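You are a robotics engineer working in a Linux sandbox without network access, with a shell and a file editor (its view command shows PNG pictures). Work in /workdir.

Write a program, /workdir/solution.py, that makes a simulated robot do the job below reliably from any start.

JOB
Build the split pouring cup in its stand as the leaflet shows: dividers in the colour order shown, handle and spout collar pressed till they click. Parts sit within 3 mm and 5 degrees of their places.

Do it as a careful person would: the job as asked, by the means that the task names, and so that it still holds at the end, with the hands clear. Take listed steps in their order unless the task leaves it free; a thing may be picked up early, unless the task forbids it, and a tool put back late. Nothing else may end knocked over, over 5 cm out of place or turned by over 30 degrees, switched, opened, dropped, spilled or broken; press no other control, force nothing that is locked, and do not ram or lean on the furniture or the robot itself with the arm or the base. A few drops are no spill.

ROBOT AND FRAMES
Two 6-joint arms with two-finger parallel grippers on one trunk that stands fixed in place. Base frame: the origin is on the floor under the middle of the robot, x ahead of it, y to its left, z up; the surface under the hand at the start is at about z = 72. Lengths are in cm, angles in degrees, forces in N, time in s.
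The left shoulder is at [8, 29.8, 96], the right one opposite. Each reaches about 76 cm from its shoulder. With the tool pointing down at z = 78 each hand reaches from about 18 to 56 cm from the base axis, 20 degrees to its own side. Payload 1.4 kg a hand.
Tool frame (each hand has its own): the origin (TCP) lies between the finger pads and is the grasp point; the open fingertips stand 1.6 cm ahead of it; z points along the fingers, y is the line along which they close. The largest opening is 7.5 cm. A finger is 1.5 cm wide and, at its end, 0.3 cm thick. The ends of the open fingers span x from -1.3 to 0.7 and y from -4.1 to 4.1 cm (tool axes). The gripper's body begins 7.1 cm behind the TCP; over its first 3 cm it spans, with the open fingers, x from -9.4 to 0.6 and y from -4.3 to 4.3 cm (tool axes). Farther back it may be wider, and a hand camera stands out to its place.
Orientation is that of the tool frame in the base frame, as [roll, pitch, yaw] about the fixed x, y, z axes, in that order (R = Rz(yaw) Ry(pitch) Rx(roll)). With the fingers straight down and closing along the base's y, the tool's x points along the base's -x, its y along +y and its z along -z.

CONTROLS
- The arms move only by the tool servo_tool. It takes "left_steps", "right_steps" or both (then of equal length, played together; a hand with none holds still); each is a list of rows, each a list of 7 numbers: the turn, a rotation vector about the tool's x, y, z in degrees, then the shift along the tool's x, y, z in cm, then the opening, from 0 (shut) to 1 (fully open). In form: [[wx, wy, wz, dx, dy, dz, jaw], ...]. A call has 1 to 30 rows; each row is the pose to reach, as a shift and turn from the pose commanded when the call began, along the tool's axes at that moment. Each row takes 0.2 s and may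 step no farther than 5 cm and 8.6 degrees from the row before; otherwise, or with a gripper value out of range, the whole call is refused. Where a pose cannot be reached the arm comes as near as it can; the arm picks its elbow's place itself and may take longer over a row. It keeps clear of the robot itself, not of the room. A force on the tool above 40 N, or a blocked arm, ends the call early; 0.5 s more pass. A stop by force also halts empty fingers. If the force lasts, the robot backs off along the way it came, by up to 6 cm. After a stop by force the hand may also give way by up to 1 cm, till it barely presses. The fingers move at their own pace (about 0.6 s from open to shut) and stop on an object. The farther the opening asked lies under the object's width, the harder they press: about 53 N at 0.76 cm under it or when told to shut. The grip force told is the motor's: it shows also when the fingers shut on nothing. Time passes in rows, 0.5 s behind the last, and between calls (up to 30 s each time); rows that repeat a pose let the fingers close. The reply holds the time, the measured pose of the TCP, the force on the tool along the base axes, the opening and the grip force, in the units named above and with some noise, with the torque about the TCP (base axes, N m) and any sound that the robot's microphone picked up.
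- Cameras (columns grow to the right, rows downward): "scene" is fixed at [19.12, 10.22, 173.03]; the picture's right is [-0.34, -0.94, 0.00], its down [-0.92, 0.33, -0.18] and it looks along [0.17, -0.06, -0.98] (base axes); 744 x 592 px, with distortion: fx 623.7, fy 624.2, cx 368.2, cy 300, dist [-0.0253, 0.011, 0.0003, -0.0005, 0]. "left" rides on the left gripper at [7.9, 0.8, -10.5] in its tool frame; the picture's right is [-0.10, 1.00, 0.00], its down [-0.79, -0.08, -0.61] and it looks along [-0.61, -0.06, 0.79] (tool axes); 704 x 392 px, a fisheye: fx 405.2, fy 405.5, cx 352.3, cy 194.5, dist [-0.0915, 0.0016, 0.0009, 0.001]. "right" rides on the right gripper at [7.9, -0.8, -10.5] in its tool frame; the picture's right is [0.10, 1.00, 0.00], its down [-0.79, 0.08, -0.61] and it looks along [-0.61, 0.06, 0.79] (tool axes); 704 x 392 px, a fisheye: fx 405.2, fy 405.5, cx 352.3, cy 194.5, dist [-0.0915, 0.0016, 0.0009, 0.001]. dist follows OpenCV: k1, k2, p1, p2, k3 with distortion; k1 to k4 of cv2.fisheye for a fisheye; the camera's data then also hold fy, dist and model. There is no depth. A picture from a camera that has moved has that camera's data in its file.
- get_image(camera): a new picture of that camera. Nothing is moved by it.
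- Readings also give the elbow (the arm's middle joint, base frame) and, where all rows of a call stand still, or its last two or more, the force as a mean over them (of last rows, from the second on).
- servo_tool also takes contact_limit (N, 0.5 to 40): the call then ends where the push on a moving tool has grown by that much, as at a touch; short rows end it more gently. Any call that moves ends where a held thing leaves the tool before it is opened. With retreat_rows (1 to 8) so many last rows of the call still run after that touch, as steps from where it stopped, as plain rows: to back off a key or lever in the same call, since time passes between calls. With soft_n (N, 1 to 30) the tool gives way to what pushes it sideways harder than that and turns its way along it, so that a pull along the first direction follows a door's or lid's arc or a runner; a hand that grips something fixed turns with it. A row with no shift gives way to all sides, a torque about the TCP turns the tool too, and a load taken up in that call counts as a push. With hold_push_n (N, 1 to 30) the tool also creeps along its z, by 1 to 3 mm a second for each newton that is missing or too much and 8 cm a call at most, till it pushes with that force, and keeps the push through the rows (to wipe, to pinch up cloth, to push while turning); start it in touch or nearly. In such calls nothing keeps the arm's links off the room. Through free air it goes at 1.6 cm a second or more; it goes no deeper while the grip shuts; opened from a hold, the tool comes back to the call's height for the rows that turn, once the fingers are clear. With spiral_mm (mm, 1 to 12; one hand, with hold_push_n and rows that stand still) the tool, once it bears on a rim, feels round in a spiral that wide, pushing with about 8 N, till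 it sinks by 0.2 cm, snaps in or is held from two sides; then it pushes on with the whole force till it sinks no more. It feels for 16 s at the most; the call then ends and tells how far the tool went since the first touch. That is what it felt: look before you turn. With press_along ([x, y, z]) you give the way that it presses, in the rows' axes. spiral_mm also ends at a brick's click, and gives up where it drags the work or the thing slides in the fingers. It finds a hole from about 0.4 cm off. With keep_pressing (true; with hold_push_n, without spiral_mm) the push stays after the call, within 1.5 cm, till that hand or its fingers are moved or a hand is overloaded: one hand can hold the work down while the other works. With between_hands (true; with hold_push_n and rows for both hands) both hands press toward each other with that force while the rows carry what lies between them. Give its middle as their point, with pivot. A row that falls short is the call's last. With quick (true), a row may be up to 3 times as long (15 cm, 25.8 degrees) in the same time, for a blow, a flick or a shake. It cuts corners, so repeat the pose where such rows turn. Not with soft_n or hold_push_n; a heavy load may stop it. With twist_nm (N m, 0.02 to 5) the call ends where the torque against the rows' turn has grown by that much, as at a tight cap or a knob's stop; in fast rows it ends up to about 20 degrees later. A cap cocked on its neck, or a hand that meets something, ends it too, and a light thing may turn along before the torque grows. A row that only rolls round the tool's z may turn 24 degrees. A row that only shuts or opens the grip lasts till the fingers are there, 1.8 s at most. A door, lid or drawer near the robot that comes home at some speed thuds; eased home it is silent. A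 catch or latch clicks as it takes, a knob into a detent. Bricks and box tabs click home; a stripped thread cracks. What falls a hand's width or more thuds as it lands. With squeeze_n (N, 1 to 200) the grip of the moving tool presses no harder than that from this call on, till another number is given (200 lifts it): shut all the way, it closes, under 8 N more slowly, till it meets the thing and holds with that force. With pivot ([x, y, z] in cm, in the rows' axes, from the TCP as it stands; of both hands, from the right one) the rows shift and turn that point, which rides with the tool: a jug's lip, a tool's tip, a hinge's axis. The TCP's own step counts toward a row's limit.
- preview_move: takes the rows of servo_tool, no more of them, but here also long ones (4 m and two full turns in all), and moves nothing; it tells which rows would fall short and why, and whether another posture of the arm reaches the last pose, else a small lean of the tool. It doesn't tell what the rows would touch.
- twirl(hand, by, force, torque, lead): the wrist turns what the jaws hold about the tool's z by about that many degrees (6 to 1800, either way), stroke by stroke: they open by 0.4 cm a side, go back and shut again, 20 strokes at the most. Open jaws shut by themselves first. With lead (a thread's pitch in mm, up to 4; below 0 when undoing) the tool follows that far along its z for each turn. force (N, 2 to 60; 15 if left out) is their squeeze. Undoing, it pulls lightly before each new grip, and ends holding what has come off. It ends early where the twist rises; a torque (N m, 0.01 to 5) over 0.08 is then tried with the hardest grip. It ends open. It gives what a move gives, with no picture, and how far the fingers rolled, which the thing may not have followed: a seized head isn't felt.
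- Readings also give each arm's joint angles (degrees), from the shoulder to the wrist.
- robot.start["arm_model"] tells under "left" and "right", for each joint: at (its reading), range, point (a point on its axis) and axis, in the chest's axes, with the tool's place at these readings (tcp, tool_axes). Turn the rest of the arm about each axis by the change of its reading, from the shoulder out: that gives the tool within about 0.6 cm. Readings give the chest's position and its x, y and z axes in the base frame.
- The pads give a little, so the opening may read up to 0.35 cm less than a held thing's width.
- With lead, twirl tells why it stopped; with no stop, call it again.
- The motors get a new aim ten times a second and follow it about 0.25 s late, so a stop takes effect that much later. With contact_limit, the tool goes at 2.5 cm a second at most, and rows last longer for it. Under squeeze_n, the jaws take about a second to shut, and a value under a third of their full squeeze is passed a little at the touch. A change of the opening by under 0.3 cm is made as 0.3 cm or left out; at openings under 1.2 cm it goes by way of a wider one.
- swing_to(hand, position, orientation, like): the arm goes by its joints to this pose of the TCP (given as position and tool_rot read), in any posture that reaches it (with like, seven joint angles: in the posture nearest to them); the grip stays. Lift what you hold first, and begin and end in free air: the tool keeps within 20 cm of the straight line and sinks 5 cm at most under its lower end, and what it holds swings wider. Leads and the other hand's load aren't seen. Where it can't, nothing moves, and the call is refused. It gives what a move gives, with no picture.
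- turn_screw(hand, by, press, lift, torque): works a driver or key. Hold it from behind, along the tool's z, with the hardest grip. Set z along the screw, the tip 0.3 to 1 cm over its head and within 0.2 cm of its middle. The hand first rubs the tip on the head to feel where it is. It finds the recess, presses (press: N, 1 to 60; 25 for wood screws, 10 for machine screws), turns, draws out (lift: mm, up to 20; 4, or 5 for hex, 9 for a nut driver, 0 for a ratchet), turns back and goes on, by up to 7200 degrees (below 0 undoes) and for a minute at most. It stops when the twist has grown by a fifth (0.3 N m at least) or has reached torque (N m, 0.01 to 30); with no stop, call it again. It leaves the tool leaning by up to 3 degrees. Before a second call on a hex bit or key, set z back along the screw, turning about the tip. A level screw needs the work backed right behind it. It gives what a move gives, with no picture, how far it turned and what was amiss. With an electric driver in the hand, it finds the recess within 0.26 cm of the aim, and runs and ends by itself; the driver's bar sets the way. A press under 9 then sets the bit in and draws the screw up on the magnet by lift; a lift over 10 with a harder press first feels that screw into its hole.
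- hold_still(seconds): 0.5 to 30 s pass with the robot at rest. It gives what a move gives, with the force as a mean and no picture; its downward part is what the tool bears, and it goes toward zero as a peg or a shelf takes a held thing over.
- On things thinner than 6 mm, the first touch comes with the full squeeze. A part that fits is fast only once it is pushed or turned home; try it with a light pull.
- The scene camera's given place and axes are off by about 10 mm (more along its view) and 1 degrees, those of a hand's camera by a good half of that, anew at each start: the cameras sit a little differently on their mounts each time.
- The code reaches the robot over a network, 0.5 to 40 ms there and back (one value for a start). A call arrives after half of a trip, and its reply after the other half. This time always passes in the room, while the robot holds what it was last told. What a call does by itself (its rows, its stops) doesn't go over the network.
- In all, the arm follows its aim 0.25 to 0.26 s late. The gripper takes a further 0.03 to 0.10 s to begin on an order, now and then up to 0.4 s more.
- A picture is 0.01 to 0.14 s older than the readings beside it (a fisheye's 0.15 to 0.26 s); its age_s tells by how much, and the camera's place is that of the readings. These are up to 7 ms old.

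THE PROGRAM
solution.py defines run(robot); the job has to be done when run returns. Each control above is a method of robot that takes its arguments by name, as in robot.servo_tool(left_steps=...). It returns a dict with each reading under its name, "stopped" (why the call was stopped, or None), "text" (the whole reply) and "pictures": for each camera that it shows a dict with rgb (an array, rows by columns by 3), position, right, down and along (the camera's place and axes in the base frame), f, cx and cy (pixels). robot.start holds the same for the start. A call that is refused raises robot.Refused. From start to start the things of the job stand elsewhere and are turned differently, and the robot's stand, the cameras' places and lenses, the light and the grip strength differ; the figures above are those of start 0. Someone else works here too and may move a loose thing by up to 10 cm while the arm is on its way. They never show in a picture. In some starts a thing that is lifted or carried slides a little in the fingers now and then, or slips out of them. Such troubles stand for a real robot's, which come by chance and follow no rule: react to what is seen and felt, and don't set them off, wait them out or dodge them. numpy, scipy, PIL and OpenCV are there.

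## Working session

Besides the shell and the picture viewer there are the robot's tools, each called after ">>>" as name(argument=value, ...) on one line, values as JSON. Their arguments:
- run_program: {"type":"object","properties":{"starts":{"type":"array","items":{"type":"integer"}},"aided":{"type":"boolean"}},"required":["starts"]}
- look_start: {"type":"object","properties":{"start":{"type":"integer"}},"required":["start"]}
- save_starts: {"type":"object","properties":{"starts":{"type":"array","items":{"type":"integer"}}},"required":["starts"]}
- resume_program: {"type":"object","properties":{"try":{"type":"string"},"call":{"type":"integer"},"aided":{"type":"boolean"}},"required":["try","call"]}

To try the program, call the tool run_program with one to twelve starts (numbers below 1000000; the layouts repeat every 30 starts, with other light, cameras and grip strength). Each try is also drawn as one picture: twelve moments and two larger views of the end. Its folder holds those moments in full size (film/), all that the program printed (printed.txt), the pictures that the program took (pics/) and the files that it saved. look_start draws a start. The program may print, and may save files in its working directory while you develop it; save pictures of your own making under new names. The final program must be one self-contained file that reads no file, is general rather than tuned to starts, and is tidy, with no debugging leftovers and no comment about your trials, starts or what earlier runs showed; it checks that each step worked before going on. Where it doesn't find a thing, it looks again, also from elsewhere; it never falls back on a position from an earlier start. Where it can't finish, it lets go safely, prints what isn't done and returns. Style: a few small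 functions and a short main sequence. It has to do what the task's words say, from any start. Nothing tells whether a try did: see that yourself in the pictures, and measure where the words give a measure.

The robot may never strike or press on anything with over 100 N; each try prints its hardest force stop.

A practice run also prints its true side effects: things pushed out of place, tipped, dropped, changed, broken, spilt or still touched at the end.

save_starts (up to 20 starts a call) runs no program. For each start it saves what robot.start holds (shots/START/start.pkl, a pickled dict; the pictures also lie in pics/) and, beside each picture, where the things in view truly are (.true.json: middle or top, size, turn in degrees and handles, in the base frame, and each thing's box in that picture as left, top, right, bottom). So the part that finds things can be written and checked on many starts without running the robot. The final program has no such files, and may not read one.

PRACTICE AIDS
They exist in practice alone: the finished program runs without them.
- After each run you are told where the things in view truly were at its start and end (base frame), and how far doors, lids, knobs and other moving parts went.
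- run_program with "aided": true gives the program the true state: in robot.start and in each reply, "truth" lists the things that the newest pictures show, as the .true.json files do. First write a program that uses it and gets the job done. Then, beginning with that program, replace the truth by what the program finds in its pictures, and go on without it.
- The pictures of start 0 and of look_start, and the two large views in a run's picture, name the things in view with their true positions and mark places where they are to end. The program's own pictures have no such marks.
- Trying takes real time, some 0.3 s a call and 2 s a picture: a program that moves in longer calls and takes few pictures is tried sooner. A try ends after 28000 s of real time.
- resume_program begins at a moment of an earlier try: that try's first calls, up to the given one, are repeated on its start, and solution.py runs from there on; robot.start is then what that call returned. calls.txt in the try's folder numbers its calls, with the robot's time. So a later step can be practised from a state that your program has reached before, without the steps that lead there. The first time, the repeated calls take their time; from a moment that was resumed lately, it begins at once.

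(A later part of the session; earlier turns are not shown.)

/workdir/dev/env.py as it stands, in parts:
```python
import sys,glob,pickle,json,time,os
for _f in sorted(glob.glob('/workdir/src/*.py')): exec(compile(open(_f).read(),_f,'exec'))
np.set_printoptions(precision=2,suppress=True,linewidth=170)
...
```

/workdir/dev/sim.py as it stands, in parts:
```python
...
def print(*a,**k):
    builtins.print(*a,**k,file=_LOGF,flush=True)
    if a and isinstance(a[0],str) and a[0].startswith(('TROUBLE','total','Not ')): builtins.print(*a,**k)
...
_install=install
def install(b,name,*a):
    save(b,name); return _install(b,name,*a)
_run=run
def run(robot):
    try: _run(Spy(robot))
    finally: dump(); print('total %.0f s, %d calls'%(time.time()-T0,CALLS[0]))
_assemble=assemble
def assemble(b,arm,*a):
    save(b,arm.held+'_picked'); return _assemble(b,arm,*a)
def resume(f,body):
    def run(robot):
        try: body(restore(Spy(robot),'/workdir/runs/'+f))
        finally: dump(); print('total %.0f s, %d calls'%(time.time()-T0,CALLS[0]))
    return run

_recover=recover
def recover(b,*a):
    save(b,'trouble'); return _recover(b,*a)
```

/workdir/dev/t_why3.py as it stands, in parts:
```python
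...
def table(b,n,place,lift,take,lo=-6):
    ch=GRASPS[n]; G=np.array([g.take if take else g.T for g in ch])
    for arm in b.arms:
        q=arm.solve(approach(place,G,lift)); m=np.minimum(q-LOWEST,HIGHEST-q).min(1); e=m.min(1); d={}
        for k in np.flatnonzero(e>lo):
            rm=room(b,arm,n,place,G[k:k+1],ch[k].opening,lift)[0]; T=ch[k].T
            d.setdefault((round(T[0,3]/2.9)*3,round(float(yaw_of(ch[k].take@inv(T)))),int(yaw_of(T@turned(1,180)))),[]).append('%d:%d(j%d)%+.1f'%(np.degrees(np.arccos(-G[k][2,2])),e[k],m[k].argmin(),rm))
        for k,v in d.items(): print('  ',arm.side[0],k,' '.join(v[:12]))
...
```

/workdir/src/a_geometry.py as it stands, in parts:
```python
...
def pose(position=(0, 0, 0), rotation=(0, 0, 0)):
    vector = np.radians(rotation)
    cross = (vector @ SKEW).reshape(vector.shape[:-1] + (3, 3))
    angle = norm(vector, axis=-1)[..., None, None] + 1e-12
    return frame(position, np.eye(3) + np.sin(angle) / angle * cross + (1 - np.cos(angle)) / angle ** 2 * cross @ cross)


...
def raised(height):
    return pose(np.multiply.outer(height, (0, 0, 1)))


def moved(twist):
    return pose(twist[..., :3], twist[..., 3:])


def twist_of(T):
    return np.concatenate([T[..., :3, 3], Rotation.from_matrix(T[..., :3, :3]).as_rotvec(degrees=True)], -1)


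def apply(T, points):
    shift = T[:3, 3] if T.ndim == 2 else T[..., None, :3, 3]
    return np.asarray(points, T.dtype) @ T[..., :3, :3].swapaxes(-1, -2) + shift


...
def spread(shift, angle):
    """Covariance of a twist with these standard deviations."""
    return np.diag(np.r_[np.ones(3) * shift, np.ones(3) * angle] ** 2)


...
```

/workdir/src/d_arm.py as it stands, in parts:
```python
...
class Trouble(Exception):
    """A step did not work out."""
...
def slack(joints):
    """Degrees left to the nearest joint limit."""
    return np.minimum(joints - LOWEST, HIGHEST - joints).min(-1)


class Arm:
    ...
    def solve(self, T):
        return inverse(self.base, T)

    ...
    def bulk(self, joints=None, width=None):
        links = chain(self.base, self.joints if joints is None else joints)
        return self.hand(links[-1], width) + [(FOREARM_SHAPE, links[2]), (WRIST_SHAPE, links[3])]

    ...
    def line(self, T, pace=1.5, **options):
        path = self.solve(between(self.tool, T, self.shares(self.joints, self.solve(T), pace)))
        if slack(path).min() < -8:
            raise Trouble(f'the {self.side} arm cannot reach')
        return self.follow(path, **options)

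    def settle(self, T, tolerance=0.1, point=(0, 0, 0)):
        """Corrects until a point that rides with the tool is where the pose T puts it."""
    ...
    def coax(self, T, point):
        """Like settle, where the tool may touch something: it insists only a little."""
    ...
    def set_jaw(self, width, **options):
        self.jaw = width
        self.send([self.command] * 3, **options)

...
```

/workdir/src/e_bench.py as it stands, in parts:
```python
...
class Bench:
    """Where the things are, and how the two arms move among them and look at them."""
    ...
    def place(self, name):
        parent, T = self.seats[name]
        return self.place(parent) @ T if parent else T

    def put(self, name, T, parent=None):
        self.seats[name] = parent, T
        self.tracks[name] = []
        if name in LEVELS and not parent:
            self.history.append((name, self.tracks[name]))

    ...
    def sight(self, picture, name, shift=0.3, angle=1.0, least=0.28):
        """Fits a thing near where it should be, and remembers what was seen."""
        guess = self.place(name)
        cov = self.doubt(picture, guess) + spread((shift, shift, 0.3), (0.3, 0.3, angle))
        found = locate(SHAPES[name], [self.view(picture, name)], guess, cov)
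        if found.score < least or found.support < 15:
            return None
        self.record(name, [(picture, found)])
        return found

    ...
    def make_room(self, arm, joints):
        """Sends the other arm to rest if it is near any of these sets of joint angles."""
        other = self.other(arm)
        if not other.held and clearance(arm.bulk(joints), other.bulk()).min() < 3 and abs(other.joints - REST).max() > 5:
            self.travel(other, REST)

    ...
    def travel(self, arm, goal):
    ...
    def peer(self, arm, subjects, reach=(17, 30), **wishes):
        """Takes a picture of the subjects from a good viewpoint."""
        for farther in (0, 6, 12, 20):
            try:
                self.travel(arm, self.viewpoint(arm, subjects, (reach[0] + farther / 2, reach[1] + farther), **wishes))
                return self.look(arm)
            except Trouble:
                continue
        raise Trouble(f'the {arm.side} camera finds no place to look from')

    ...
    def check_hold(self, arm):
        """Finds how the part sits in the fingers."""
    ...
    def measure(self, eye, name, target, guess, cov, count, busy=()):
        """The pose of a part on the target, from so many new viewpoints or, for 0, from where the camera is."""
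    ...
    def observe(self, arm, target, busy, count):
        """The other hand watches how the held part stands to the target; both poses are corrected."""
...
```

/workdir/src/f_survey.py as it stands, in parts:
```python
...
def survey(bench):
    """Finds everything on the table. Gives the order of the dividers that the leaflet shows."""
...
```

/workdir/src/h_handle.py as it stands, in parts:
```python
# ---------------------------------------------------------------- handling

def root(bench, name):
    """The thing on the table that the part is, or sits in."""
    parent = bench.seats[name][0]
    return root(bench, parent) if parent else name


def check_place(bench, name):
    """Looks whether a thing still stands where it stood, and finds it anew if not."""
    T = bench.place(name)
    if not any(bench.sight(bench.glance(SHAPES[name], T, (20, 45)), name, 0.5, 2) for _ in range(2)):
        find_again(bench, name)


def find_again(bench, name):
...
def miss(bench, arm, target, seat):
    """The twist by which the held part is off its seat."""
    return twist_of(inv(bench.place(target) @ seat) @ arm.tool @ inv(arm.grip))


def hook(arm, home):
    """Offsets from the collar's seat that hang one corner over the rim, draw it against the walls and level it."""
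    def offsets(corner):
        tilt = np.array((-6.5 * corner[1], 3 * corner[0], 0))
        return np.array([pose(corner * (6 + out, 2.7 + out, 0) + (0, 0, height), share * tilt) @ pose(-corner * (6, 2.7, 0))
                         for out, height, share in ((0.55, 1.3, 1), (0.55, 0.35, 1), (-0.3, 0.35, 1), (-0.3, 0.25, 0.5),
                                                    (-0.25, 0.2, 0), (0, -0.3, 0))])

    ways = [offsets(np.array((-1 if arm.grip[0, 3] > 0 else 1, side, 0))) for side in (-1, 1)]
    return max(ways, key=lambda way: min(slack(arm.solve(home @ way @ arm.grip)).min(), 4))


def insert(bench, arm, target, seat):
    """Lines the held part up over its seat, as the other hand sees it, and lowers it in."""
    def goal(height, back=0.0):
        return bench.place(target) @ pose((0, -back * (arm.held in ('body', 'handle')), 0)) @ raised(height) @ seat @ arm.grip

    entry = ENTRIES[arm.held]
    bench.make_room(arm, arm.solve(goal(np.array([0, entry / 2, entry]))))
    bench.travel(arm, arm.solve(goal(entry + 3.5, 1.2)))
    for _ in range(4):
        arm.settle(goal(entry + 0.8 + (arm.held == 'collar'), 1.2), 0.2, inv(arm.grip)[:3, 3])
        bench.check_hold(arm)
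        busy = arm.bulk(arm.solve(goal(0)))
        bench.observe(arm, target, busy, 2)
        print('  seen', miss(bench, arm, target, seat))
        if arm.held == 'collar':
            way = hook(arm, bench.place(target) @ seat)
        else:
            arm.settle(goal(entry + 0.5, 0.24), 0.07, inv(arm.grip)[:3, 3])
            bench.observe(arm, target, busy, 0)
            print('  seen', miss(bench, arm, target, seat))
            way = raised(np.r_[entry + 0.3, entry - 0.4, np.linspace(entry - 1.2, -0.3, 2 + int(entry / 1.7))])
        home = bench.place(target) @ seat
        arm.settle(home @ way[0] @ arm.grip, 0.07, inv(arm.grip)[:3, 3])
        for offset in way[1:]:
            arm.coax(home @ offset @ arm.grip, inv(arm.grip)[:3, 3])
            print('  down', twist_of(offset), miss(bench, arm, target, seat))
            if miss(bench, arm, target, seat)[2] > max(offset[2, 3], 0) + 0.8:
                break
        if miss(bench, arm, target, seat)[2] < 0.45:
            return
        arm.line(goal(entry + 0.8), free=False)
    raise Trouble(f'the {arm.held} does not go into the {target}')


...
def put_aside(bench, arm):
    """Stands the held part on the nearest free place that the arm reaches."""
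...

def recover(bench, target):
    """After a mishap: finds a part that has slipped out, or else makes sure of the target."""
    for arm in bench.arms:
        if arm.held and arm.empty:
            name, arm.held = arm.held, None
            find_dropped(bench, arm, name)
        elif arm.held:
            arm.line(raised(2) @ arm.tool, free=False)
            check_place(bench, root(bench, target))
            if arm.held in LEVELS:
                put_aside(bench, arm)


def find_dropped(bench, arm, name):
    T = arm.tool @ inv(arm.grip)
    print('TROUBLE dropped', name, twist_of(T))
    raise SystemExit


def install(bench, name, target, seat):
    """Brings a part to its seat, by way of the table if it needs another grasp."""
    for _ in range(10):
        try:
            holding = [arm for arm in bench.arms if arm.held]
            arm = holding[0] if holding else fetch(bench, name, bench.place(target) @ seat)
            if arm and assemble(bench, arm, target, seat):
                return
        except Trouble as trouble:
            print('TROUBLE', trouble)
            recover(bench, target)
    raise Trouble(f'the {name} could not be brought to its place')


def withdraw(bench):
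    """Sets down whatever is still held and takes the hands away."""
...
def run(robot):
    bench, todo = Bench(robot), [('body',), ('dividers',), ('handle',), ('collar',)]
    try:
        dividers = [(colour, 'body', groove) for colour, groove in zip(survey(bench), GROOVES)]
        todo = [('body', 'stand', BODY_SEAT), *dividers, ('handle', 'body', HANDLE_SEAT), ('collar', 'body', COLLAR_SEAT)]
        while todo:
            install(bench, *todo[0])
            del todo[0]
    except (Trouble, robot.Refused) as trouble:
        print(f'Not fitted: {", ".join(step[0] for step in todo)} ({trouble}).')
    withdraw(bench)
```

```bash
cd /workdir; cat > dev/x_hook.py <<'E'
exec(open('/workdir/dev/sim.py').read())
def offs(corner,stages):
    corner=np.array((*corner,0)); tilt=np.array((-6.5*corner[1],3*corner[0],0))
    return [pose(corner*(6+ox,2.7+oy,0)+(0,0,h),sh*tilt)@pose(-corner*(6,2.7,0)) for ox,oy,h,sh in stages]
def trials(b,strats,errs,corner=None):
    arm=[a for a in b.arms if a.held][0]; VERB[0]=0; fresh=False; res={}
    pt=lambda: inv(arm.grip)[:3,3]
    goal=lambda h: b.place('body')@raised(h)@COLLAR_SEAT@arm.grip
    if norm((arm.tool-goal(2))[:3,3])>4:
        b.make_room(arm,arm.solve(goal(np.array([0,1.])))); b.travel(arm,arm.solve(goal(4.3)))
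    if corner is None:
        w=hook(arm,b.place('body')@COLLAR_SEAT); corner=np.sign(w[0][:2,3])
    print('total corner',corner,twist_of(arm.grip),arm.side,arm.joints)
    for e in errs:
        for k,st in strats.items():
            if not fresh:
                arm.settle(goal(2.6),.2,pt()); b.check_hold(arm); b.observe(arm,'body',arm.bulk(arm.solve(goal(0))),2); fresh=True
            home=b.place('body')@COLLAR_SEAT@pose(e[:3],(0,0,e[3])); way=offs(corner,st); zs=[]
            arm.settle(home@way[0]@arm.grip,.1,pt())
            for o in way[1:]:
                arm.coax(home@o@arm.grip,pt()); zs.append(miss(b,arm,'body',COLLAR_SEAT)[:3])
            ok=zs[-1][2]<.5; res.setdefault(k,[]).append(int(ok)); print(e,k,ok,*zs,arm.clicked)
            if arm.clicked: print('TROUBLE clicked',res); return
            arm.line(raised(.8)@arm.tool,.6,free=False); arm.line(goal(2.),free=False); fresh=ok
    print('total',res)
HEAD=[(.55,.55,1.3,1),(.55,.55,.35,1)]
E
cat > solution.py <<'E'
exec(open('/workdir/dev/x_hook.py').read())
S={'old':HEAD+[(-.3,-.3,.35,1),(-.3,-.3,.25,.5),(-.25,-.25,.2,0)],
   'x5':HEAD+[(-.55,-.3,.35,1),(-.55,-.3,.25,.5),(-.5,-.25,.2,0)],
   'x7':HEAD+[(-.75,-.4,.35,1),(-.75,-.4,.25,.5),(-.6,-.3,.2,0)],
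   'x5low':[(.55,.55,1.3,1),(.55,.55,.2,1),(-.55,-.3,.2,1),(-.55,-.3,.12,.5),(-.5,-.25,.1,0)]}
def go(b): trials(b,S,[(0,0,0,0),(0,0,.15,0),(-.15,.15,0,0),(.15,-.15,-.15,.5),(-.1,-.1,0,-.7)])
run=resume('033_start82/ck_trouble722.pkl',go)
E
ls runs/033_start*/ck* | head -80
```

```text
runs/033_start100/ck_blue.pkl
runs/033_start100/ck_blue_picked.pkl
runs/033_start100/ck_body.pkl
runs/033_start100/ck_body_picked.pkl
runs/033_start100/ck_collar.pkl
runs/033_start100/ck_collar_picked.pkl
runs/033_start100/ck_handle.pkl
runs/033_start100/ck_handle_picked.pkl
runs/033_start100/ck_purple.pkl
runs/033_start100/ck_purple_picked.pkl
runs/033_start100/ck_red.pkl
runs/033_start100/ck_red_picked.pkl
runs/033_start100/ck_teal.pkl
runs/033_start100/ck_teal_picked.pkl
runs/033_start100/ck_yellow.pkl
runs/033_start100/ck_yellow_picked.pkl
runs/033_start118/ck_blue.pkl
runs/033_start118/ck_blue_picked.pkl
runs/033_start118/ck_body.pkl
runs/033_start118/ck_body_picked.pkl
runs/033_start118/ck_collar.pkl
runs/033_start118/ck_collar_picked.pkl
runs/033_start118/ck_handle.pkl
runs/033_start118/ck_handle_picked.pkl
runs/033_start118/ck_purple.pkl
runs/033_start118/ck_purple_picked.pkl
runs/033_start118/ck_red.pkl
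runs/033_start118/ck_red_picked.pkl
runs/033_start118/ck_teal.pkl
runs/033_start118/ck_teal_picked.pkl
runs/033_start118/ck_trouble137.pkl
runs/033_start118/ck_trouble151.pkl
runs/033_start118/ck_trouble164.pkl
runs/033_start118/ck_trouble241.pkl
runs/033_start118/ck_trouble393.pkl
runs/033_start118/ck_trouble424.pkl
runs/033_start118/ck_trouble67.pkl
runs/033_start118/ck_yellow.pkl
runs/033_start118/ck_yellow_picked.pkl
runs/033_start42/ck_blue.pkl
runs/033_start42/ck_blue_picked.pkl
runs/033_start42/ck_body.pkl
runs/033_start42/ck_body_picked.pkl
runs/033_start42/ck_collar.pkl
runs/033_start42/ck_collar_picked.pkl
runs/033_start42/ck_handle.pkl
runs/033_start42/ck_handle_picked.pkl
runs/033_start42/ck_purple.pkl
runs/033_start42/ck_purple_picked.pkl
runs/033_start42/ck_red.pkl
runs/033_start42/ck_red_picked.pkl
runs/033_start42/ck_teal.pkl
runs/033_start42/ck_teal_picked.pkl
runs/033_start42/ck_yellow.pkl
runs/033_start42/ck_yellow_picked.pkl
runs/033_start69/ck_blue.pkl
runs/033_start69/ck_blue_picked.pkl
runs/033_start69/ck_body.pkl
runs/033_start69/ck_body_picked.pkl
runs/033_start69/ck_collar.pkl
runs/033_start69/ck_collar_picked.pkl
runs/033_start69/ck_handle.pkl
runs/033_start69/ck_handle_picked.pkl
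runs/033_start69/ck_purple.pkl
runs/033_start69/ck_purple_picked.pkl
runs/033_start69/ck_red.pkl
runs/033_start69/ck_red_picked.pkl
runs/033_start69/ck_teal.pkl
runs/033_start69/ck_teal_picked.pkl
runs/033_start69/ck_trouble33.pkl
runs/033_start69/ck_yellow.pkl
runs/033_start69/ck_yellow_picked.pkl
runs/033_start71/ck_body.pkl
runs/033_start71/ck_trouble22.pkl
runs/033_start71/ck_trouble24.pkl
runs/033_start71/ck_trouble27.pkl
runs/033_start71/ck_trouble31.pkl
runs/033_start71/ck_trouble35.pkl
runs/033_start71/ck_trouble39.pkl
runs/033_start71/ck_trouble44.pkl
```

>>> resume_program(try="033_start82", call=722)

```text
start 82: the program ran to its end; ended at 1578 s after 416 calls; force stops 0; side effects: sc collar is still touched; picture: runs/043_start82/film.png
truly, at the start (base frame, cm): split cup body middle [68.9, 5.5, 76.2], turned 20.0 degrees; blue divider middle [44.9, 7.4, 77.5], turned -124.0 degrees; yellow divider middle [40.8, 1.4, 77.5], turned -124.0 degrees; purple divider middle [38.8, -1.5, 77.5], turned -124.0 degrees; teal divider middle [46.9, 10.3, 77.5], turned -124.0 degrees; red divider middle [42.8, 4.4, 77.5], turned -124.0 degrees; cup handle middle [36.1, -5.5, 78.1], turned -124.0 degrees; spout collar middle [57.5, 15.1, 73.4], turned 121.0 degrees; divider holder middle [41.3, 2.2, 76.1], turned -124.0 degrees; cup stand middle [56.2, -8.1, 74.1], turned -135.0 degrees; yellow painting t-shirt middle [25.7, -40.6, 72.2], its own corners (two of the hem, then the upper outer ends) [[30.4, -68.7, 72.2], [53.9, -45.2, 72.2], [35.5, -14.6, 72.3], [-0.2, -50.3, 72.3]], the middle of its top edge [11.4, -26.2, 72.2], 100% lying open
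truly, at the end (base frame, cm): split cup body middle [55.8, -7.8, 77.4], turned -135.0 degrees; blue divider middle [58.9, -5.5, 78.5], turned -135.0 degrees; yellow divider middle [57.6, -6.8, 78.5], turned -135.0 degrees; purple divider middle [56.2, -8.2, 78.5], turned -135.0 degrees; teal divider middle [54.8, -9.6, 78.5], turned -135.0 degrees; red divider middle [53.5, -11.0, 78.5], turned -135.0 degrees; cup handle middle [52.4, -4.5, 77.8], turned -135.0 degrees; spout collar middle [57.3, -9.4, 84.2], turned -134.0 degrees; cup stand middle [56.2, -8.1, 74.1], turned -135.0 degrees; divider holder middle [40.6, 1.6, 76.1], turned -129.0 degrees; split cup leaflet middle [75.0, -18.8, 85.3], turned -129.0 degrees; yellow painting t-shirt middle [25.7, -40.6, 72.2], its own corners (two of the hem, then the upper outer ends) [[30.4, -68.7, 72.2], [53.9, -45.2, 72.2], [35.5, -14.6, 72.3], [-0.2, -50.3, 72.3]], the middle of its top edge [11.4, -26.2, 72.2], 100% lying open
total corner [-1. -1.] [  6.07  -0.01   2.46 -98.46  99.65  47.98] left [-43.96  52.67  69.58   8.77   0.96  -3.06]
total {'old': [1, 0, 0, 1, 0], 'x5': [0, 0, 1, 1, 1], 'x7': [1, 0, 1, 1, 1], 'x5low': [1, 0, 1, 1, 1]}
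total 926 s, 1138 calls
```

```bash
cd /workdir; cat runs/043_start82/log.txt | cut -c1-200 | head -40
```

```text
total corner [-1. -1.] [  6.07  -0.01   2.46 -98.46  99.65  47.98] left [-43.96  52.67  69.58   8.77   0.96  -3.06]
(0, 0, 0, 0) old True [-0.61 -0.56  1.03] [0.29 0.17 0.98] [0.21 0.27 0.65] [0.2  0.12 0.22] False
(0, 0, 0, 0) x5 False [-0.57 -0.63  0.92] [0.49 0.41 1.17] [0.42 0.56 0.89] [0.42 0.68 0.87] False
(0, 0, 0, 0) x7 True [-0.46 -0.64  1.  ] [0.48 0.2  0.82] [0.45 0.18 0.42] [0.45 0.18 0.2 ] False
(0, 0, 0, 0) x5low True [-0.54 -0.6   0.78] [0.43 0.19 0.7 ] [0.45 0.21 0.33] [0.39 0.21 0.14] False
(0, 0, 0.15, 0) old False [-0.63 -0.56  1.07] [0.23 0.43 1.31] [0.08 0.43 0.95] [0.13 0.6  0.83] False
(0, 0, 0.15, 0) x5 False [-0.44 -0.66  1.05] [0.39 0.25 1.1 ] [0.4  0.28 0.74] [0.44 0.41 0.72] False
(0, 0, 0.15, 0) x7 False [-0.5  -0.46  1.35] [0.25 0.18 1.04] [0.27 0.27 0.79] [0.3  0.47 0.89] False
(0, 0, 0.15, 0) x5low False [-0.57 -0.65  0.96] [0.3  0.15 0.96] [0.31 0.18 0.96] [0.39 0.7  0.96] False
(-0.15, 0.15, 0, 0) old False [-0.67 -0.38  0.94] [0.06 0.55 1.16] [0.01 0.65 0.87] [-0.07  0.69  0.71] False
(-0.15, 0.15, 0, 0) x5 True [-0.65 -0.43  0.86] [0.25 0.22 0.82] [0.26 0.17 0.36] [0.26 0.22 0.17] False
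(-0.15, 0.15, 0, 0) x7 True [-0.78 -0.36  0.94] [0.3  0.31 0.83] [0.32 0.33 0.51] [0.27 0.31 0.26] False
(-0.15, 0.15, 0, 0) x5low True [-0.81 -0.44  0.72] [0.28 0.24 0.56] [0.27 0.2  0.2 ] [0.19 0.29 0.23] False
(0.15, -0.15, -0.15, 0.5) old True [-0.38 -0.71  0.71] [0.26 0.15 0.88] [0.28 0.25 0.58] [0.26 0.12 0.13] False
(0.15, -0.15, -0.15, 0.5) x5 True [-0.3  -0.74  0.87] [0.3  0.05 0.82] [0.3  0.1  0.35] [0.31 0.1  0.21] False
(0.15, -0.15, -0.15, 0.5) x7 True [-0.46 -0.72  0.78] [0.36 0.1  0.87] [0.35 0.12 0.43] [0.35 0.14 0.18] False
(0.15, -0.15, -0.15, 0.5) x5low True [-0.48 -0.68  0.72] [0.34 0.11 0.74] [0.32 0.09 0.28] [0.3  0.13 0.16] False
(-0.1, -0.1, 0, -0.7) old False [-0.75 -0.68  0.85] [0.05 0.35 1.18] [0.13 0.43 0.85] [0.04 0.66 0.78] False
(-0.1, -0.1, 0, -0.7) x5 True [-0.77 -0.61  0.92] [0.32 0.12 0.94] [0.33 0.22 0.68] [0.28 0.23 0.29] False
(-0.1, -0.1, 0, -0.7) x7 True [-0.72 -0.71  0.99] [0.35 0.21 0.95] [0.4  0.23 0.5 ] [0.37 0.21 0.23] False
(-0.1, -0.1, 0, -0.7) x5low True [-0.62 -0.65  0.83] [0.33 0.2  0.92] [0.31 0.23 0.57] [0.3  0.25 0.23] False
total {'old': [1, 0, 0, 1, 0], 'x5': [0, 0, 1, 1, 1], 'x7': [1, 0, 1, 1, 1], 'x5low': [1, 0, 1, 1, 1]}
total 926 s, 1138 calls
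```

```bash
cd /workdir; cat > solution.py <<'E'
exec(open('/workdir/dev/x_hook.py').read())
S={'x7low':[(.55,.55,1.3,1),(.55,.55,.15,1),(-.7,-.4,.15,1),(-.7,-.4,.1,.5),(-.6,-.3,.1,0)],
   'x7zero':[(.55,.55,1.3,1),(.55,.55,-.05,1),(-.7,-.4,0,1),(-.7,-.4,.0,.5),(-.6,-.3,.0,0)],
   'x7deep':[(.55,.55,1.3,1.25),(.55,.55,.0,1.25),(-.7,-.4,.05,1.25),(-.7,-.4,.05,.6),(-.6,-.3,.05,0)],
   'x7two':[(.55,.55,1.3,1.15),(.55,.55,.05,1.15),(-.6,.4,.05,1.15),(-.7,-.4,.05,1.15),(-.7,-.4,.05,.6),(-.6,-.3,.05,0)]}
def go(b): trials(b,S,[(0,0,0,0),(0,0,.15,0),(0,0,.3,0),(.15,-.15,-.3,.5),(.2,.2,0,.7),(-.1,-.1,0,-.7)])
run=resume('033_start82/ck_trouble722.pkl',go)
E
```

```text
(no output)
```

>>> resume_program(try="033_start82", call=722)

```text
start 82: the program ran to its end; ended at 1799 s after 572 calls; force stops 0; side effects: sc collar is still touched; picture: runs/044_start82/film.png
truly, at the start (base frame, cm): split cup body middle [68.9, 5.5, 76.2], turned 20.0 degrees; blue divider middle [44.9, 7.4, 77.5], turned -124.0 degrees; yellow divider middle [40.8, 1.4, 77.5], turned -124.0 degrees; purple divider middle [38.8, -1.5, 77.5], turned -124.0 degrees; teal divider middle [46.9, 10.3, 77.5], turned -124.0 degrees; red divider middle [42.8, 4.4, 77.5], turned -124.0 degrees; cup handle middle [36.1, -5.5, 78.1], turned -124.0 degrees; spout collar middle [57.5, 15.1, 73.4], turned 121.0 degrees; divider holder middle [41.3, 2.2, 76.1], turned -124.0 degrees; cup stand middle [56.2, -8.1, 74.1], turned -135.0 degrees; yellow painting t-shirt middle [25.7, -40.6, 72.2], its own corners (two of the hem, then the upper outer ends) [[30.4, -68.7, 72.2], [53.9, -45.2, 72.2], [35.5, -14.6, 72.3], [-0.2, -50.3, 72.3]], the middle of its top edge [11.4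, -26.2, 72.2], 100% lying open
truly, at the end (base frame, cm): split cup body middle [55.8, -8.0, 77.4], turned -133.0 degrees; blue divider middle [58.9, -5.6, 78.5], turned -133.0 degrees; yellow divider middle [57.6, -7.0, 78.5], turned -133.0 degrees; purple divider middle [56.3, -8.4, 78.5], turned -133.0 degrees; teal divider middle [55.0, -9.9, 78.5], turned -133.0 degrees; red divider middle [53.6, -11.2, 78.5], turned -133.0 degrees; cup handle middle [52.4, -4.8, 77.8], turned -133.0 degrees; spout collar middle [57.5, -9.6, 84.5], turned -133.0 degrees; cup stand middle [56.3, -8.3, 74.1], turned -133.0 degrees; divider holder middle [40.6, 1.6, 76.1], turned -129.0 degrees; split cup leaflet middle [75.0, -18.8, 85.3], turned -129.0 degrees; yellow painting t-shirt middle [25.7, -40.6, 72.2], its own corners (two of the hem, then the upper outer ends) [[30.4, -68.7, 72.2], [53.9, -45.2, 72.2], [35.5, -14.6, 72.3], [-0.2, -50.3, 72.3]], the middle of its top edge [11.4, -26.2, 72.2], 100% lying open
total corner [-1. -1.] [  6.07  -0.01   2.46 -98.46  99.65  47.98] left [-43.96  52.67  69.58   8.77   0.96  -3.06]
total {'x7low': [0, 1, 0, 0, 1, 1], 'x7zero': [0, 0, 0, 0, 0, 0], 'x7deep': [1, 1, 0, 1, 0, 0], 'x7two': [1, 0, 0, 1, 1, 0]}
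total 1265 s, 1294 calls
```

```bash
cd /workdir; cat runs/044_start82/log.txt | cut -c1-200 | head -40
```

```text
total corner [-1. -1.] [  6.07  -0.01   2.46 -98.46  99.65  47.98] left [-43.96  52.67  69.58   8.77   0.96  -3.06]
(0, 0, 0, 0) x7low False [-0.63 -0.56  0.74] [0.19 0.21 0.83] [0.22 0.18 0.77] [0.49 0.75 0.75] False
(0, 0, 0, 0) x7zero False [-0.58 -0.36  0.85] [0.19 0.13 0.8 ] [0.67 0.8  0.8 ] [0.59 0.86 0.78] False
(0, 0, 0, 0) x7deep True [-0.63 -0.6   0.86] [0.54 0.3  0.79] [0.57 0.42 0.51] [0.48 0.25 0.16] False
(0, 0, 0, 0) x7two True [-0.67 -0.56  0.85] [ 0.45 -0.5   0.78] [0.54 0.31 0.68] [0.49 0.18 0.33] [0.5  0.27 0.17] False
(0, 0, 0.15, 0) x7low True [-0.52 -0.56  0.98] [0.52 0.23 0.83] [0.51 0.22 0.39] [0.52 0.28 0.3 ] False
(0, 0, 0.15, 0) x7zero False [-0.57 -0.58  0.7 ] [0.42 0.23 0.73] [0.37 0.24 0.7 ] [0.51 0.74 0.68] False
(0, 0, 0.15, 0) x7deep True [-0.57 -0.61  0.93] [0.43 0.21 0.87] [0.47 0.22 0.51] [0.45 0.22 0.27] False
(0, 0, 0.15, 0) x7two False [-0.54 -0.69  0.83] [ 0.42 -0.47  0.94] [0.45 0.22 0.9 ] [0.47 0.32 0.94] [0.41 0.7  0.89] False
(0, 0, 0.3, 0) x7low False [-0.68 -0.57  1.15] [0.37 0.21 0.95] [0.39 0.34 0.79] [0.39 0.4  0.74] False
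(0, 0, 0.3, 0) x7zero False [-0.57 -0.53  0.74] [0.42 0.3  0.93] [0.45 0.44 0.76] [0.4  0.42 0.69] False
(0, 0, 0.3, 0) x7deep False [-0.56 -0.72  0.88] [0.31 0.18 0.95] [0.38 0.26 0.66] [0.36 0.39 0.63] False
(0, 0, 0.3, 0) x7two False [-0.63 -0.68  1.05] [ 0.42 -0.57  0.95] [0.39 0.39 1.2 ] [0.43 0.41 0.85] [0.45 0.43 0.72] False
(0.15, -0.15, -0.3, 0.5) x7low False [-0.49 -0.61  0.67] [0.15 0.09 0.79] [0.36 0.52 0.78] [0.44 0.6  0.72] False
(0.15, -0.15, -0.3, 0.5) x7zero False [-0.53 -0.51  0.71] [0.16 0.26 0.98] [0.17 0.48 1.2 ] [0.6  0.85 0.88] False
(0.15, -0.15, -0.3, 0.5) x7deep True [-0.41 -0.65  0.69] [0.39 0.14 0.65] [0.41 0.32 0.54] [0.4  0.19 0.1 ] False
(0.15, -0.15, -0.3, 0.5) x7two True [-0.46 -0.65  0.72] [ 0.45 -0.61  0.62] [0.43 0.15 0.65] [0.5  0.21 0.28] [0.44 0.22 0.09] False
(0.2, 0.2, 0, 0.7) x7low True [-0.4  -0.29  0.82] [0.4  0.54 0.86] [0.43 0.58 0.71] [0.5  0.36 0.16] False
(0.2, 0.2, 0, 0.7) x7zero False [-0.42 -0.28  0.67] [0.08 0.52 1.06] [0.05 0.61 1.21] [0.64 1.04 0.9 ] False
(0.2, 0.2, 0, 0.7) x7deep False [-0.35 -0.24  1.02] [0.34 0.7  1.45] [0.37 0.79 1.52] [0.66 1.07 1.06] False
(0.2, 0.2, 0, 0.7) x7two True [-0.35 -0.36  0.74] [ 0.47 -0.34  0.74] [0.46 0.46 0.9 ] [0.56 0.43 0.54] [0.53 0.38 0.22] False
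(-0.1, -0.1, 0, -0.7) x7low True [-0.69 -0.7   0.77] [0.45 0.25 0.79] [0.47 0.28 0.47] [0.41 0.27 0.16] False
(-0.1, -0.1, 0, -0.7) x7zero False [-0.7  -0.64  0.69] [0.38 0.27 0.79] [0.36 0.38 0.79] [0.33 0.4  0.84] False
(-0.1, -0.1, 0, -0.7) x7deep False [-0.67 -0.6   0.94] [0.36 0.34 1.08] [0.37 0.44 1.18] [0.42 0.74 1.16] False
(-0.1, -0.1, 0, -0.7) x7two False [-0.63 -0.65  0.87] [ 0.4  -0.5   0.86] [0.37 0.27 0.91] [0.4  0.37 0.96] [0.44 0.66 0.93] False
total {'x7low': [0, 1, 0, 0, 1, 1], 'x7zero': [0, 0, 0, 0, 0, 0], 'x7deep': [1, 1, 0, 1, 0, 0], 'x7two': [1, 0, 0, 1, 1, 0]}
total 1265 s, 1294 calls
```

```bash
cd /workdir; python - <<'E'
s=open('dev/x_hook.py').read()
s=s.replace("""    corner=np.array((*corner,0)); tilt=np.array((-6.5*corner[1],3*corner[0],0))
    return [pose(corner*(6+ox,2.7+oy,0)+(0,0,h),sh*tilt)@pose(-corner*(6,2.7,0)) for ox,oy,h,sh in stages]""",
"""    corner=np.array((*corner,0))
    return [pose(corner*(6+ox,2.7+oy,0)+(0,0,h),(-tx*corner[1],ty*corner[0],0))@pose(-corner*(6,2.7,0)) for ox,oy,h,tx,ty in stages]""")
s=s.replace("zs.append(miss(b,arm,'body',COLLAR_SEAT)[:3])","m=miss(b,arm,'body',COLLAR_SEAT); zs.append(np.r_[apply(moved(m),np.r_[corner,0]*(6,2.7,0))-np.r_[corner,0]*(6,2.7,0),m[3:].round(1)])")
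s=s.replace("ok=zs[-1][2]<.5; res.setdefault(k,[]).append(int(ok)); print(e,k,ok,*zs,arm.clicked)","ok=m[2]<.5; res.setdefault(k,[]).append(int(ok)); print(e,k,ok,m[2].round(2),arm.clicked); print(np.array(zs))")
open('dev/x_hook.py','w').write(s)
E
cat > solution.py <<'E'
exec(open('/workdir/dev/x_hook.py').read())
S={'zip':[(.55,.55,1.3,4.5,4.5),(.55,.55,.25,4.5,4.5),(.55,-.3,.25,4.5,4.5),(.55,-.1,.15,0,4.5),(-.5,0,.2,0,4.5),(-.5,0,.2,0,2.2),(-.4,0,.15,0,0)],
   'zip2':[(.55,.55,1.3,6,5),(.55,.55,.2,6,5),(.55,-.35,.2,6,5),(.55,-.3,.25,3,5),(.55,-.1,.15,0,5),(-.5,0,.2,0,5),(-.5,0,.2,0,2.5),(-.4,0,.15,0,0)]}
def go(b): trials(b,S,[(0,0,0,0),(0,0,.15,0),(0,0,.3,0),(.15,-.15,-.3,.5),(.2,.2,0,.7),(-.1,-.1,0,-.7)])
run=resume('033_start82/ck_trouble722.pkl',go)
E
```

```text
(no output)
```

>>> resume_program(try="033_start82", call=722)

```text
start 82: the program ran to its end; ended at 1456 s after 320 calls; force stops 0; side effects: sc collar is still touched; picture: runs/045_start82/film.png
truly, at the start (base frame, cm): split cup body middle [68.9, 5.5, 76.2], turned 20.0 degrees; blue divider middle [44.9, 7.4, 77.5], turned -124.0 degrees; yellow divider middle [40.8, 1.4, 77.5], turned -124.0 degrees; purple divider middle [38.8, -1.5, 77.5], turned -124.0 degrees; teal divider middle [46.9, 10.3, 77.5], turned -124.0 degrees; red divider middle [42.8, 4.4, 77.5], turned -124.0 degrees; cup handle middle [36.1, -5.5, 78.1], turned -124.0 degrees; spout collar middle [57.5, 15.1, 73.4], turned 121.0 degrees; divider holder middle [41.3, 2.2, 76.1], turned -124.0 degrees; cup stand middle [56.2, -8.1, 74.1], turned -135.0 degrees; yellow painting t-shirt middle [25.7, -40.6, 72.2], its own corners (two of the hem, then the upper outer ends) [[30.4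, -68.7, 72.2], [53.9, -45.2, 72.2], [35.5, -14.6, 72.3], [-0.2, -50.3, 72.3]], the middle of its top edge [11.4, -26.2, 72.2], 100% lying open
truly, at the end (base frame, cm): split cup body middle [55.8, -7.6, 77.4], turned -135.0 degrees; blue divider middle [58.9, -5.4, 78.5], turned -135.0 degrees; yellow divider middle [57.6, -6.7, 78.5], turned -135.0 degrees; purple divider middle [56.2, -8.0, 78.5], turned -135.0 degrees; teal divider middle [54.9, -9.4, 78.5], turned -135.0 degrees; red divider middle [53.5, -10.8, 78.5], turned -135.0 degrees; cup handle middle [52.4, -4.3, 77.8], turned -135.0 degrees; spout collar middle [57.3, -9.2, 84.2], turned -134.0 degrees; cup stand middle [56.2, -8.1, 74.1], turned -135.0 degrees; divider holder middle [40.6, 1.6, 76.1], turned -129.0 degrees; split cup leaflet middle [75.0, -18.8, 85.3], turned -129.0 degrees; yellow painting t-shirt middle [25.7, -40.6, 72.2], its own corners (two of the hem, then the upper outer ends) [[30.4, -68.7, 72.2], [53.9, -45.2, 72.2], [35.5, -14.6, 72.3], [-0.2, -50.3, 72.3]], the middle of its top edge [11.4, -26.2, 72.2], 100% lying open
total corner [-1. -1.] [  6.07  -0.01   2.46 -98.46  99.65  47.98] left [-43.96  52.67  69.58   8.77   0.96  -3.06]
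total {'zip': [1, 1, 0, 1, 1, 0], 'zip2': [1, 1, 1, 1, 0, 1]}
total 630 s, 1042 calls
```

```bash
cd /workdir; cat runs/045_start82/log.txt | cut -c1-200 | head -120
```

```text
total corner [-1. -1.] [  6.07  -0.01   2.46 -98.46  99.65  47.98] left [-43.96  52.67  69.58   8.77   0.96  -3.06]
(0, 0, 0, 0) zip True 0.24 False
[[-0.63 -0.45  0.35  4.9  -4.5  -0.  ]
 [-0.54  0.25  0.37  4.5  -4.5   0.  ]
 [-0.55  0.1   0.1  -0.   -4.6   0.1 ]
 [ 0.31  0.06  0.37  0.4  -4.2   0.2 ]
 [ 0.34 -0.01  0.3   0.1  -2.    0.2 ]
 [ 0.3   0.01  0.25  0.1   0.1   0.2 ]]
(0, 0, 0, 0) zip2 True 0.29 False
[[-0.57 -0.57  0.07  5.9  -5.1  -0.1 ]
 [-0.61  0.2   0.08  5.7  -5.2   0.1 ]
 [-0.51  0.19  0.17  2.9  -5.    0.1 ]
 [-0.66  0.09  0.19 -0.1  -5.1   0.1 ]
 [ 0.35 -0.01  0.05  0.3  -4.9   0.3 ]
 [ 0.32 -0.05  0.25  0.   -2.4   0.3 ]
 [ 0.26  0.02  0.29  0.    0.    0.1 ]]
(0, 0, 0.15, 0) zip True 0.35 False
[[-0.63 -0.52  0.27  4.5  -4.7  -0.1 ]
 [-0.57  0.2   0.36  4.3  -4.7   0.4 ]
 [-0.65  0.28  0.47  0.6  -4.4  -0.1 ]
 [ 0.36  0.03  0.4   0.1  -4.3   0.3 ]
 [ 0.32 -0.02  0.37  0.2  -1.8   0.1 ]
 [ 0.28 -0.03  0.35  0.3   0.2   0.3 ]]
(0, 0, 0.15, 0) zip2 True 0.39 False
[[-0.63 -0.51  0.36  6.6  -5.3   0.1 ]
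 [-0.52  0.29  0.21  5.8  -5.1   0.1 ]
 [-0.6   0.25  0.33  3.2  -5.3   0.2 ]
 [-0.6   0.15  0.24  0.7  -5.4   0.3 ]
 [ 0.38 -0.01  0.33 -0.   -4.7   0.1 ]
 [ 0.31 -0.05  0.41  0.1  -2.2   0.1 ]
 [ 0.26  0.02  0.39  0.1   0.1   0.2 ]]
(0, 0, 0.3, 0) zip False 0.81 False
[[-0.52 -0.51  0.54  4.6  -4.5   0.2 ]
 [-0.46  0.34  0.59  4.4  -4.6   0.  ]
 [-0.55  0.15  0.58  0.1  -4.3   0.1 ]
 [ 0.5   0.2   0.82  0.3  -4.5  -0.1 ]
 [ 0.41  0.1   0.6   0.2  -1.9  -0.2 ]
 [ 0.29  0.35  0.77  1.    0.1  -0.1 ]]
(0, 0, 0.3, 0) zip2 True 0.39 False
[[-0.44 -0.59  0.42  5.9  -5.2  -0.2 ]
 [-0.52  0.3   0.6   6.4  -5.    0.  ]
 [-0.56  0.29  0.51  2.9  -5.1   0.2 ]
 [-0.6   0.2   0.44  0.6  -5.3   0.  ]
 [ 0.45  0.09  0.55  0.3  -4.8   0.1 ]
 [ 0.45  0.08  0.56  0.1  -2.6  -0.1 ]
 [ 0.36  0.12  0.35  0.3  -0.3  -0.2 ]]
(0.15, -0.15, -0.3, 0.5) zip True 0.35 False
[[-0.43 -0.56  0.22  5.1  -4.3   0.5 ]
 [-0.44  0.24  0.18  5.   -4.3   0.5 ]
 [-0.34  0.15  0.13  0.7  -4.5   0.4 ]
 [ 0.55  0.05  0.12  0.7  -4.4   0.5 ]
 [ 0.5   0.17  0.2   0.9  -2.1   0.5 ]
 [ 0.47  0.23  0.33  0.8   0.2   0.4 ]]
(0.15, -0.15, -0.3, 0.5) zip2 True 0.31 False
[[-0.43 -0.55  0.15  6.4  -4.9   0.5 ]
 [-0.4   0.24  0.04  6.4  -4.9   0.5 ]
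 [-0.42  0.28  0.23  3.6  -4.9   0.4 ]
 [-0.48  0.12 -0.03  0.8  -4.9   0.5 ]
 [ 0.57  0.05  0.14  0.6  -4.9   0.5 ]
 [ 0.53 -0.05  0.17  0.7  -2.2   0.7 ]
 [ 0.51  0.16  0.27  1.    0.1   0.5 ]]
(0.2, 0.2, 0, 0.7) zip True 0.35 False
[[-0.31 -0.41  0.29  4.6  -4.5   1.  ]
 [-0.32  0.42  0.31  4.4  -4.4   0.7 ]
 [-0.36  0.45  0.47  0.8  -4.3   0.7 ]
 [ 0.51  0.17  0.34  0.2  -4.3   0.9 ]
 [ 0.51  0.16  0.33  0.3  -2.    0.8 ]
 [ 0.48  0.16  0.37  0.1   0.3   0.7 ]]
(0.2, 0.2, 0, 0.7) zip2 False 0.97 False
[[-0.36 -0.35  0.31  6.3  -4.9   0.8 ]
 [-0.36  0.4   0.24  5.8  -5.    0.8 ]
 [-0.48  0.43  0.24  3.2  -4.8   0.7 ]
 [-0.38  0.45  0.41  0.6  -4.7   0.6 ]
 [ 0.41  0.17  0.37  0.1  -4.8   1.1 ]
 [ 0.42  0.15  0.54  0.4  -2.2   1.1 ]
 [ 0.49  0.52  0.92  1.3   0.1   1.  ]]
(-0.1, -0.1, 0, -0.7) zip False 0.91 False
[[-0.76 -0.47  0.44  4.8  -4.4  -0.7 ]
 [-0.75  0.27  0.17  4.2  -4.6  -0.8 ]
 [-0.73  0.17  0.15  0.3  -4.8  -0.7 ]
 [ 0.34  0.03  0.22  0.1  -4.5  -0.8 ]
 [ 0.35  0.13  0.48  0.4  -2.2  -0.7 ]
 [ 0.14  0.26  0.88  1.1   0.2  -0.6 ]]
(-0.1, -0.1, 0, -0.7) zip2 True 0.28 False
[[-0.71 -0.59  0.24  6.   -5.   -0.6 ]
 [-0.65  0.19  0.11  5.8  -5.2  -0.5 ]
 [-0.65  0.27  0.19  2.9  -5.2  -0.6 ]
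 [-0.68  0.2   0.13  0.1  -5.2  -0.6 ]
 [ 0.32 -0.03  0.28  0.   -4.8  -0.6 ]
 [ 0.34  0.1   0.4  -0.1  -2.6  -0.6 ]
 [ 0.09 -0.01  0.29  0.2   0.2  -0.4 ]]
total {'zip': [1, 1, 0, 1, 1, 0], 'zip2': [1, 1, 1, 1, 0, 1]}
total 630 s, 1042 calls
```

```bash
cd /workdir; cp -r src src_v5; python - <<'E'
import re
s=open('src/h_handle.py').read()
old=s[s.index('def hook(arm, home):'):s.index('def insert(')]
new='''def hook(arm, home, first):
    """Offsets from the collar's seat that hang a corner over the rim, then bring down its short side and its long one."""
    def offsets(corner):
        return np.array([pose(corner * (6 + x, 2.7 + y, 0) + (0, 0, z), (-roll * corner[1], pitch * corner[0], 0))
                         @ pose(-corner * (6, 2.7, 0)) for x, y, z, roll, pitch in HOOK])

    ways = [offsets(np.array((-1 if arm.grip[0, 3] > 0 else 1, side, 0))) for side in (first, -first)]
    return max(ways, key=lambda way: min(slack(arm.solve(home @ way @ arm.grip)).min(), 4))


'''
s=s.replace(old,new)
s=s.replace('''# ---------------------------------------------------------------- handling
''','''# ---------------------------------------------------------------- handling

HOOK = [  # a corner of the collar: how far it stands out in x and y, how high; the collar's tilts about x and y
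    (0.55, 0.55, 1.3, 6, 5), (0.55, 0.55, 0.2, 6, 5), (0.55, -0.35, 0.2, 6, 5), (0.55, -0.3, 0.25, 3, 5),
    (0.55, -0.1, 0.15, 0, 5), (-0.5, 0, 0.15, 0, 5), (-0.5, 0, 0.15, 0, 2.5), (-0.4, 0, 0.15, 0, 0), (0, 0, -0.3, 0, 0)]

''')
s=s.replace("    for _ in range(4):\n        arm.settle(goal(entry + 0.8","    for attempt in range(4):\n        arm.settle(goal(entry + 0.8")
s=s.replace("way = hook(arm, bench.place(target) @ seat)","way = hook(arm, bench.place(target) @ seat, 1 if attempt % 2 else -1)")
s=s.replace("> max(offset[2, 3], 0) + 0.8:","> max(offset[2, 3], 0) + (0.55 if arm.held == 'collar' else 0.8):")
s=s.replace("        arm.line(goal(entry + 0.8), free=False)\n    raise","        arm.line(raised(0.8) @ arm.tool, 0.6, free=False)\n        arm.line(goal(entry + 1.2), free=False)\n    raise")
old=s[s.index('def recover('):s.index('def install(')]
new='''def find_dropped(bench, arm, target, seat):
    """Looks for a part that has slipped out: in a seat under the hand, else on the table."""
    name, T, arm.held = arm.held, arm.tool @ inv(arm.grip), None
    bench.put(name, T)
    arm.set_jaw(arm.grasp.opening)
    arm.line(arm.tool @ raised(-BACK_OFF), free=False)
    for parent, place in ((target, seat), arm.origin):
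        if parent and norm((bench.place(parent) @ place - T)[:2, 3]) < 2:
            with contextlib.suppress(Trouble):
                bench.put(name, place, parent)
                return bench.put(name, bench.measure(arm, name, parent, place, spread(0.4, 3), 2), parent)
    if name not in LEVELS:
        raise Trouble(f'the {name} has fallen where the fingers cannot take it')
    bench.put(name, pose((*T[:2, 3], TABLE)))
    find_again(bench, name)


def recover(bench, target, seat):
    """After a mishap: finds a part that has slipped out, or else makes sure of the target."""
    for arm in bench.arms:
        if arm.held and arm.empty:
            find_dropped(bench, arm, target, seat)
        elif arm.held:
            arm.line(raised(2) @ arm.tool, free=False)
            check_place(bench, root(bench, target))
            if arm.held in LEVELS:
                put_aside(bench, arm)


'''
s=s.replace(old,new).replace("recover(bench, target)\n","recover(bench, target, seat)\n")
old=s[s.index('def run(robot):'):]
new='''def run(robot):
    bench, fitted = Bench(robot), []
    try:
        dividers = [(colour, 'body', groove) for colour, groove in zip(survey(bench), GROOVES)]
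        for name, target, seat in [('body', 'stand', BODY_SEAT), *dividers,
                                   ('handle', 'body', HANDLE_SEAT), ('collar', 'body', COLLAR_SEAT)]:
            install(bench, name, target, seat)
            fitted.append(name)
    except (Trouble, robot.Refused) as trouble:
        print(f'Not fitted: {", ".join(name for name in ENTRIES if name not in fitted)} ({trouble}).')
    withdraw(bench)
'''
s=s.replace(old,new)
open('src/h_handle.py','w').write(s)
s=open('src/e_bench.py').read()
s=s.replace("        if found.score < least or found.support < 15:\n","        if found.score < least or found.support < 15 or norm((found.T - guess)[:2, 3]) > 2.5:\n")
open('src/e_bench.py','w').write(s)
E
cat > dev/build.py <<'E'
import glob,re
HEAD='''"""Builds the split pouring cup in its stand.

The hand cameras find the things by fitting their edges, which also calibrates the arms, and read the order of the
dividers from the leaflet. One hand then brings each part, while the other one watches it line up with its seat.
"""
'''
parts=[open(f).read() for f in sorted(glob.glob('/workdir/src/*.py'))]
s=HEAD+'\n\n'.join(parts)
s=''.join(l for l in s.splitlines(True) if not (l.strip().startswith('print(') and 'Not fitted' not in l))
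s=s.replace("        except Trouble as trouble:\n            recover(","        except Trouble:\n            recover(")
open('/workdir/dev/final.py','w').write(s); compile(s,'final','exec'); print(len(s.splitlines()),'lines; longest',max(map(len,s.splitlines())))
E
python dev/build.py; grep -n "print(" dev/final.py; python -m pyflakes dev/final.py 2>&1 | head
echo "exec(open('/workdir/dev/sim.py').read())" > solution.py
```

```text
1378 lines; longest 128
1377:        print(f'Not fitted: {", ".join(name for name in ENTRIES if name not in fitted)} ({trouble}).')
python3.13: No module named pyflakes
```

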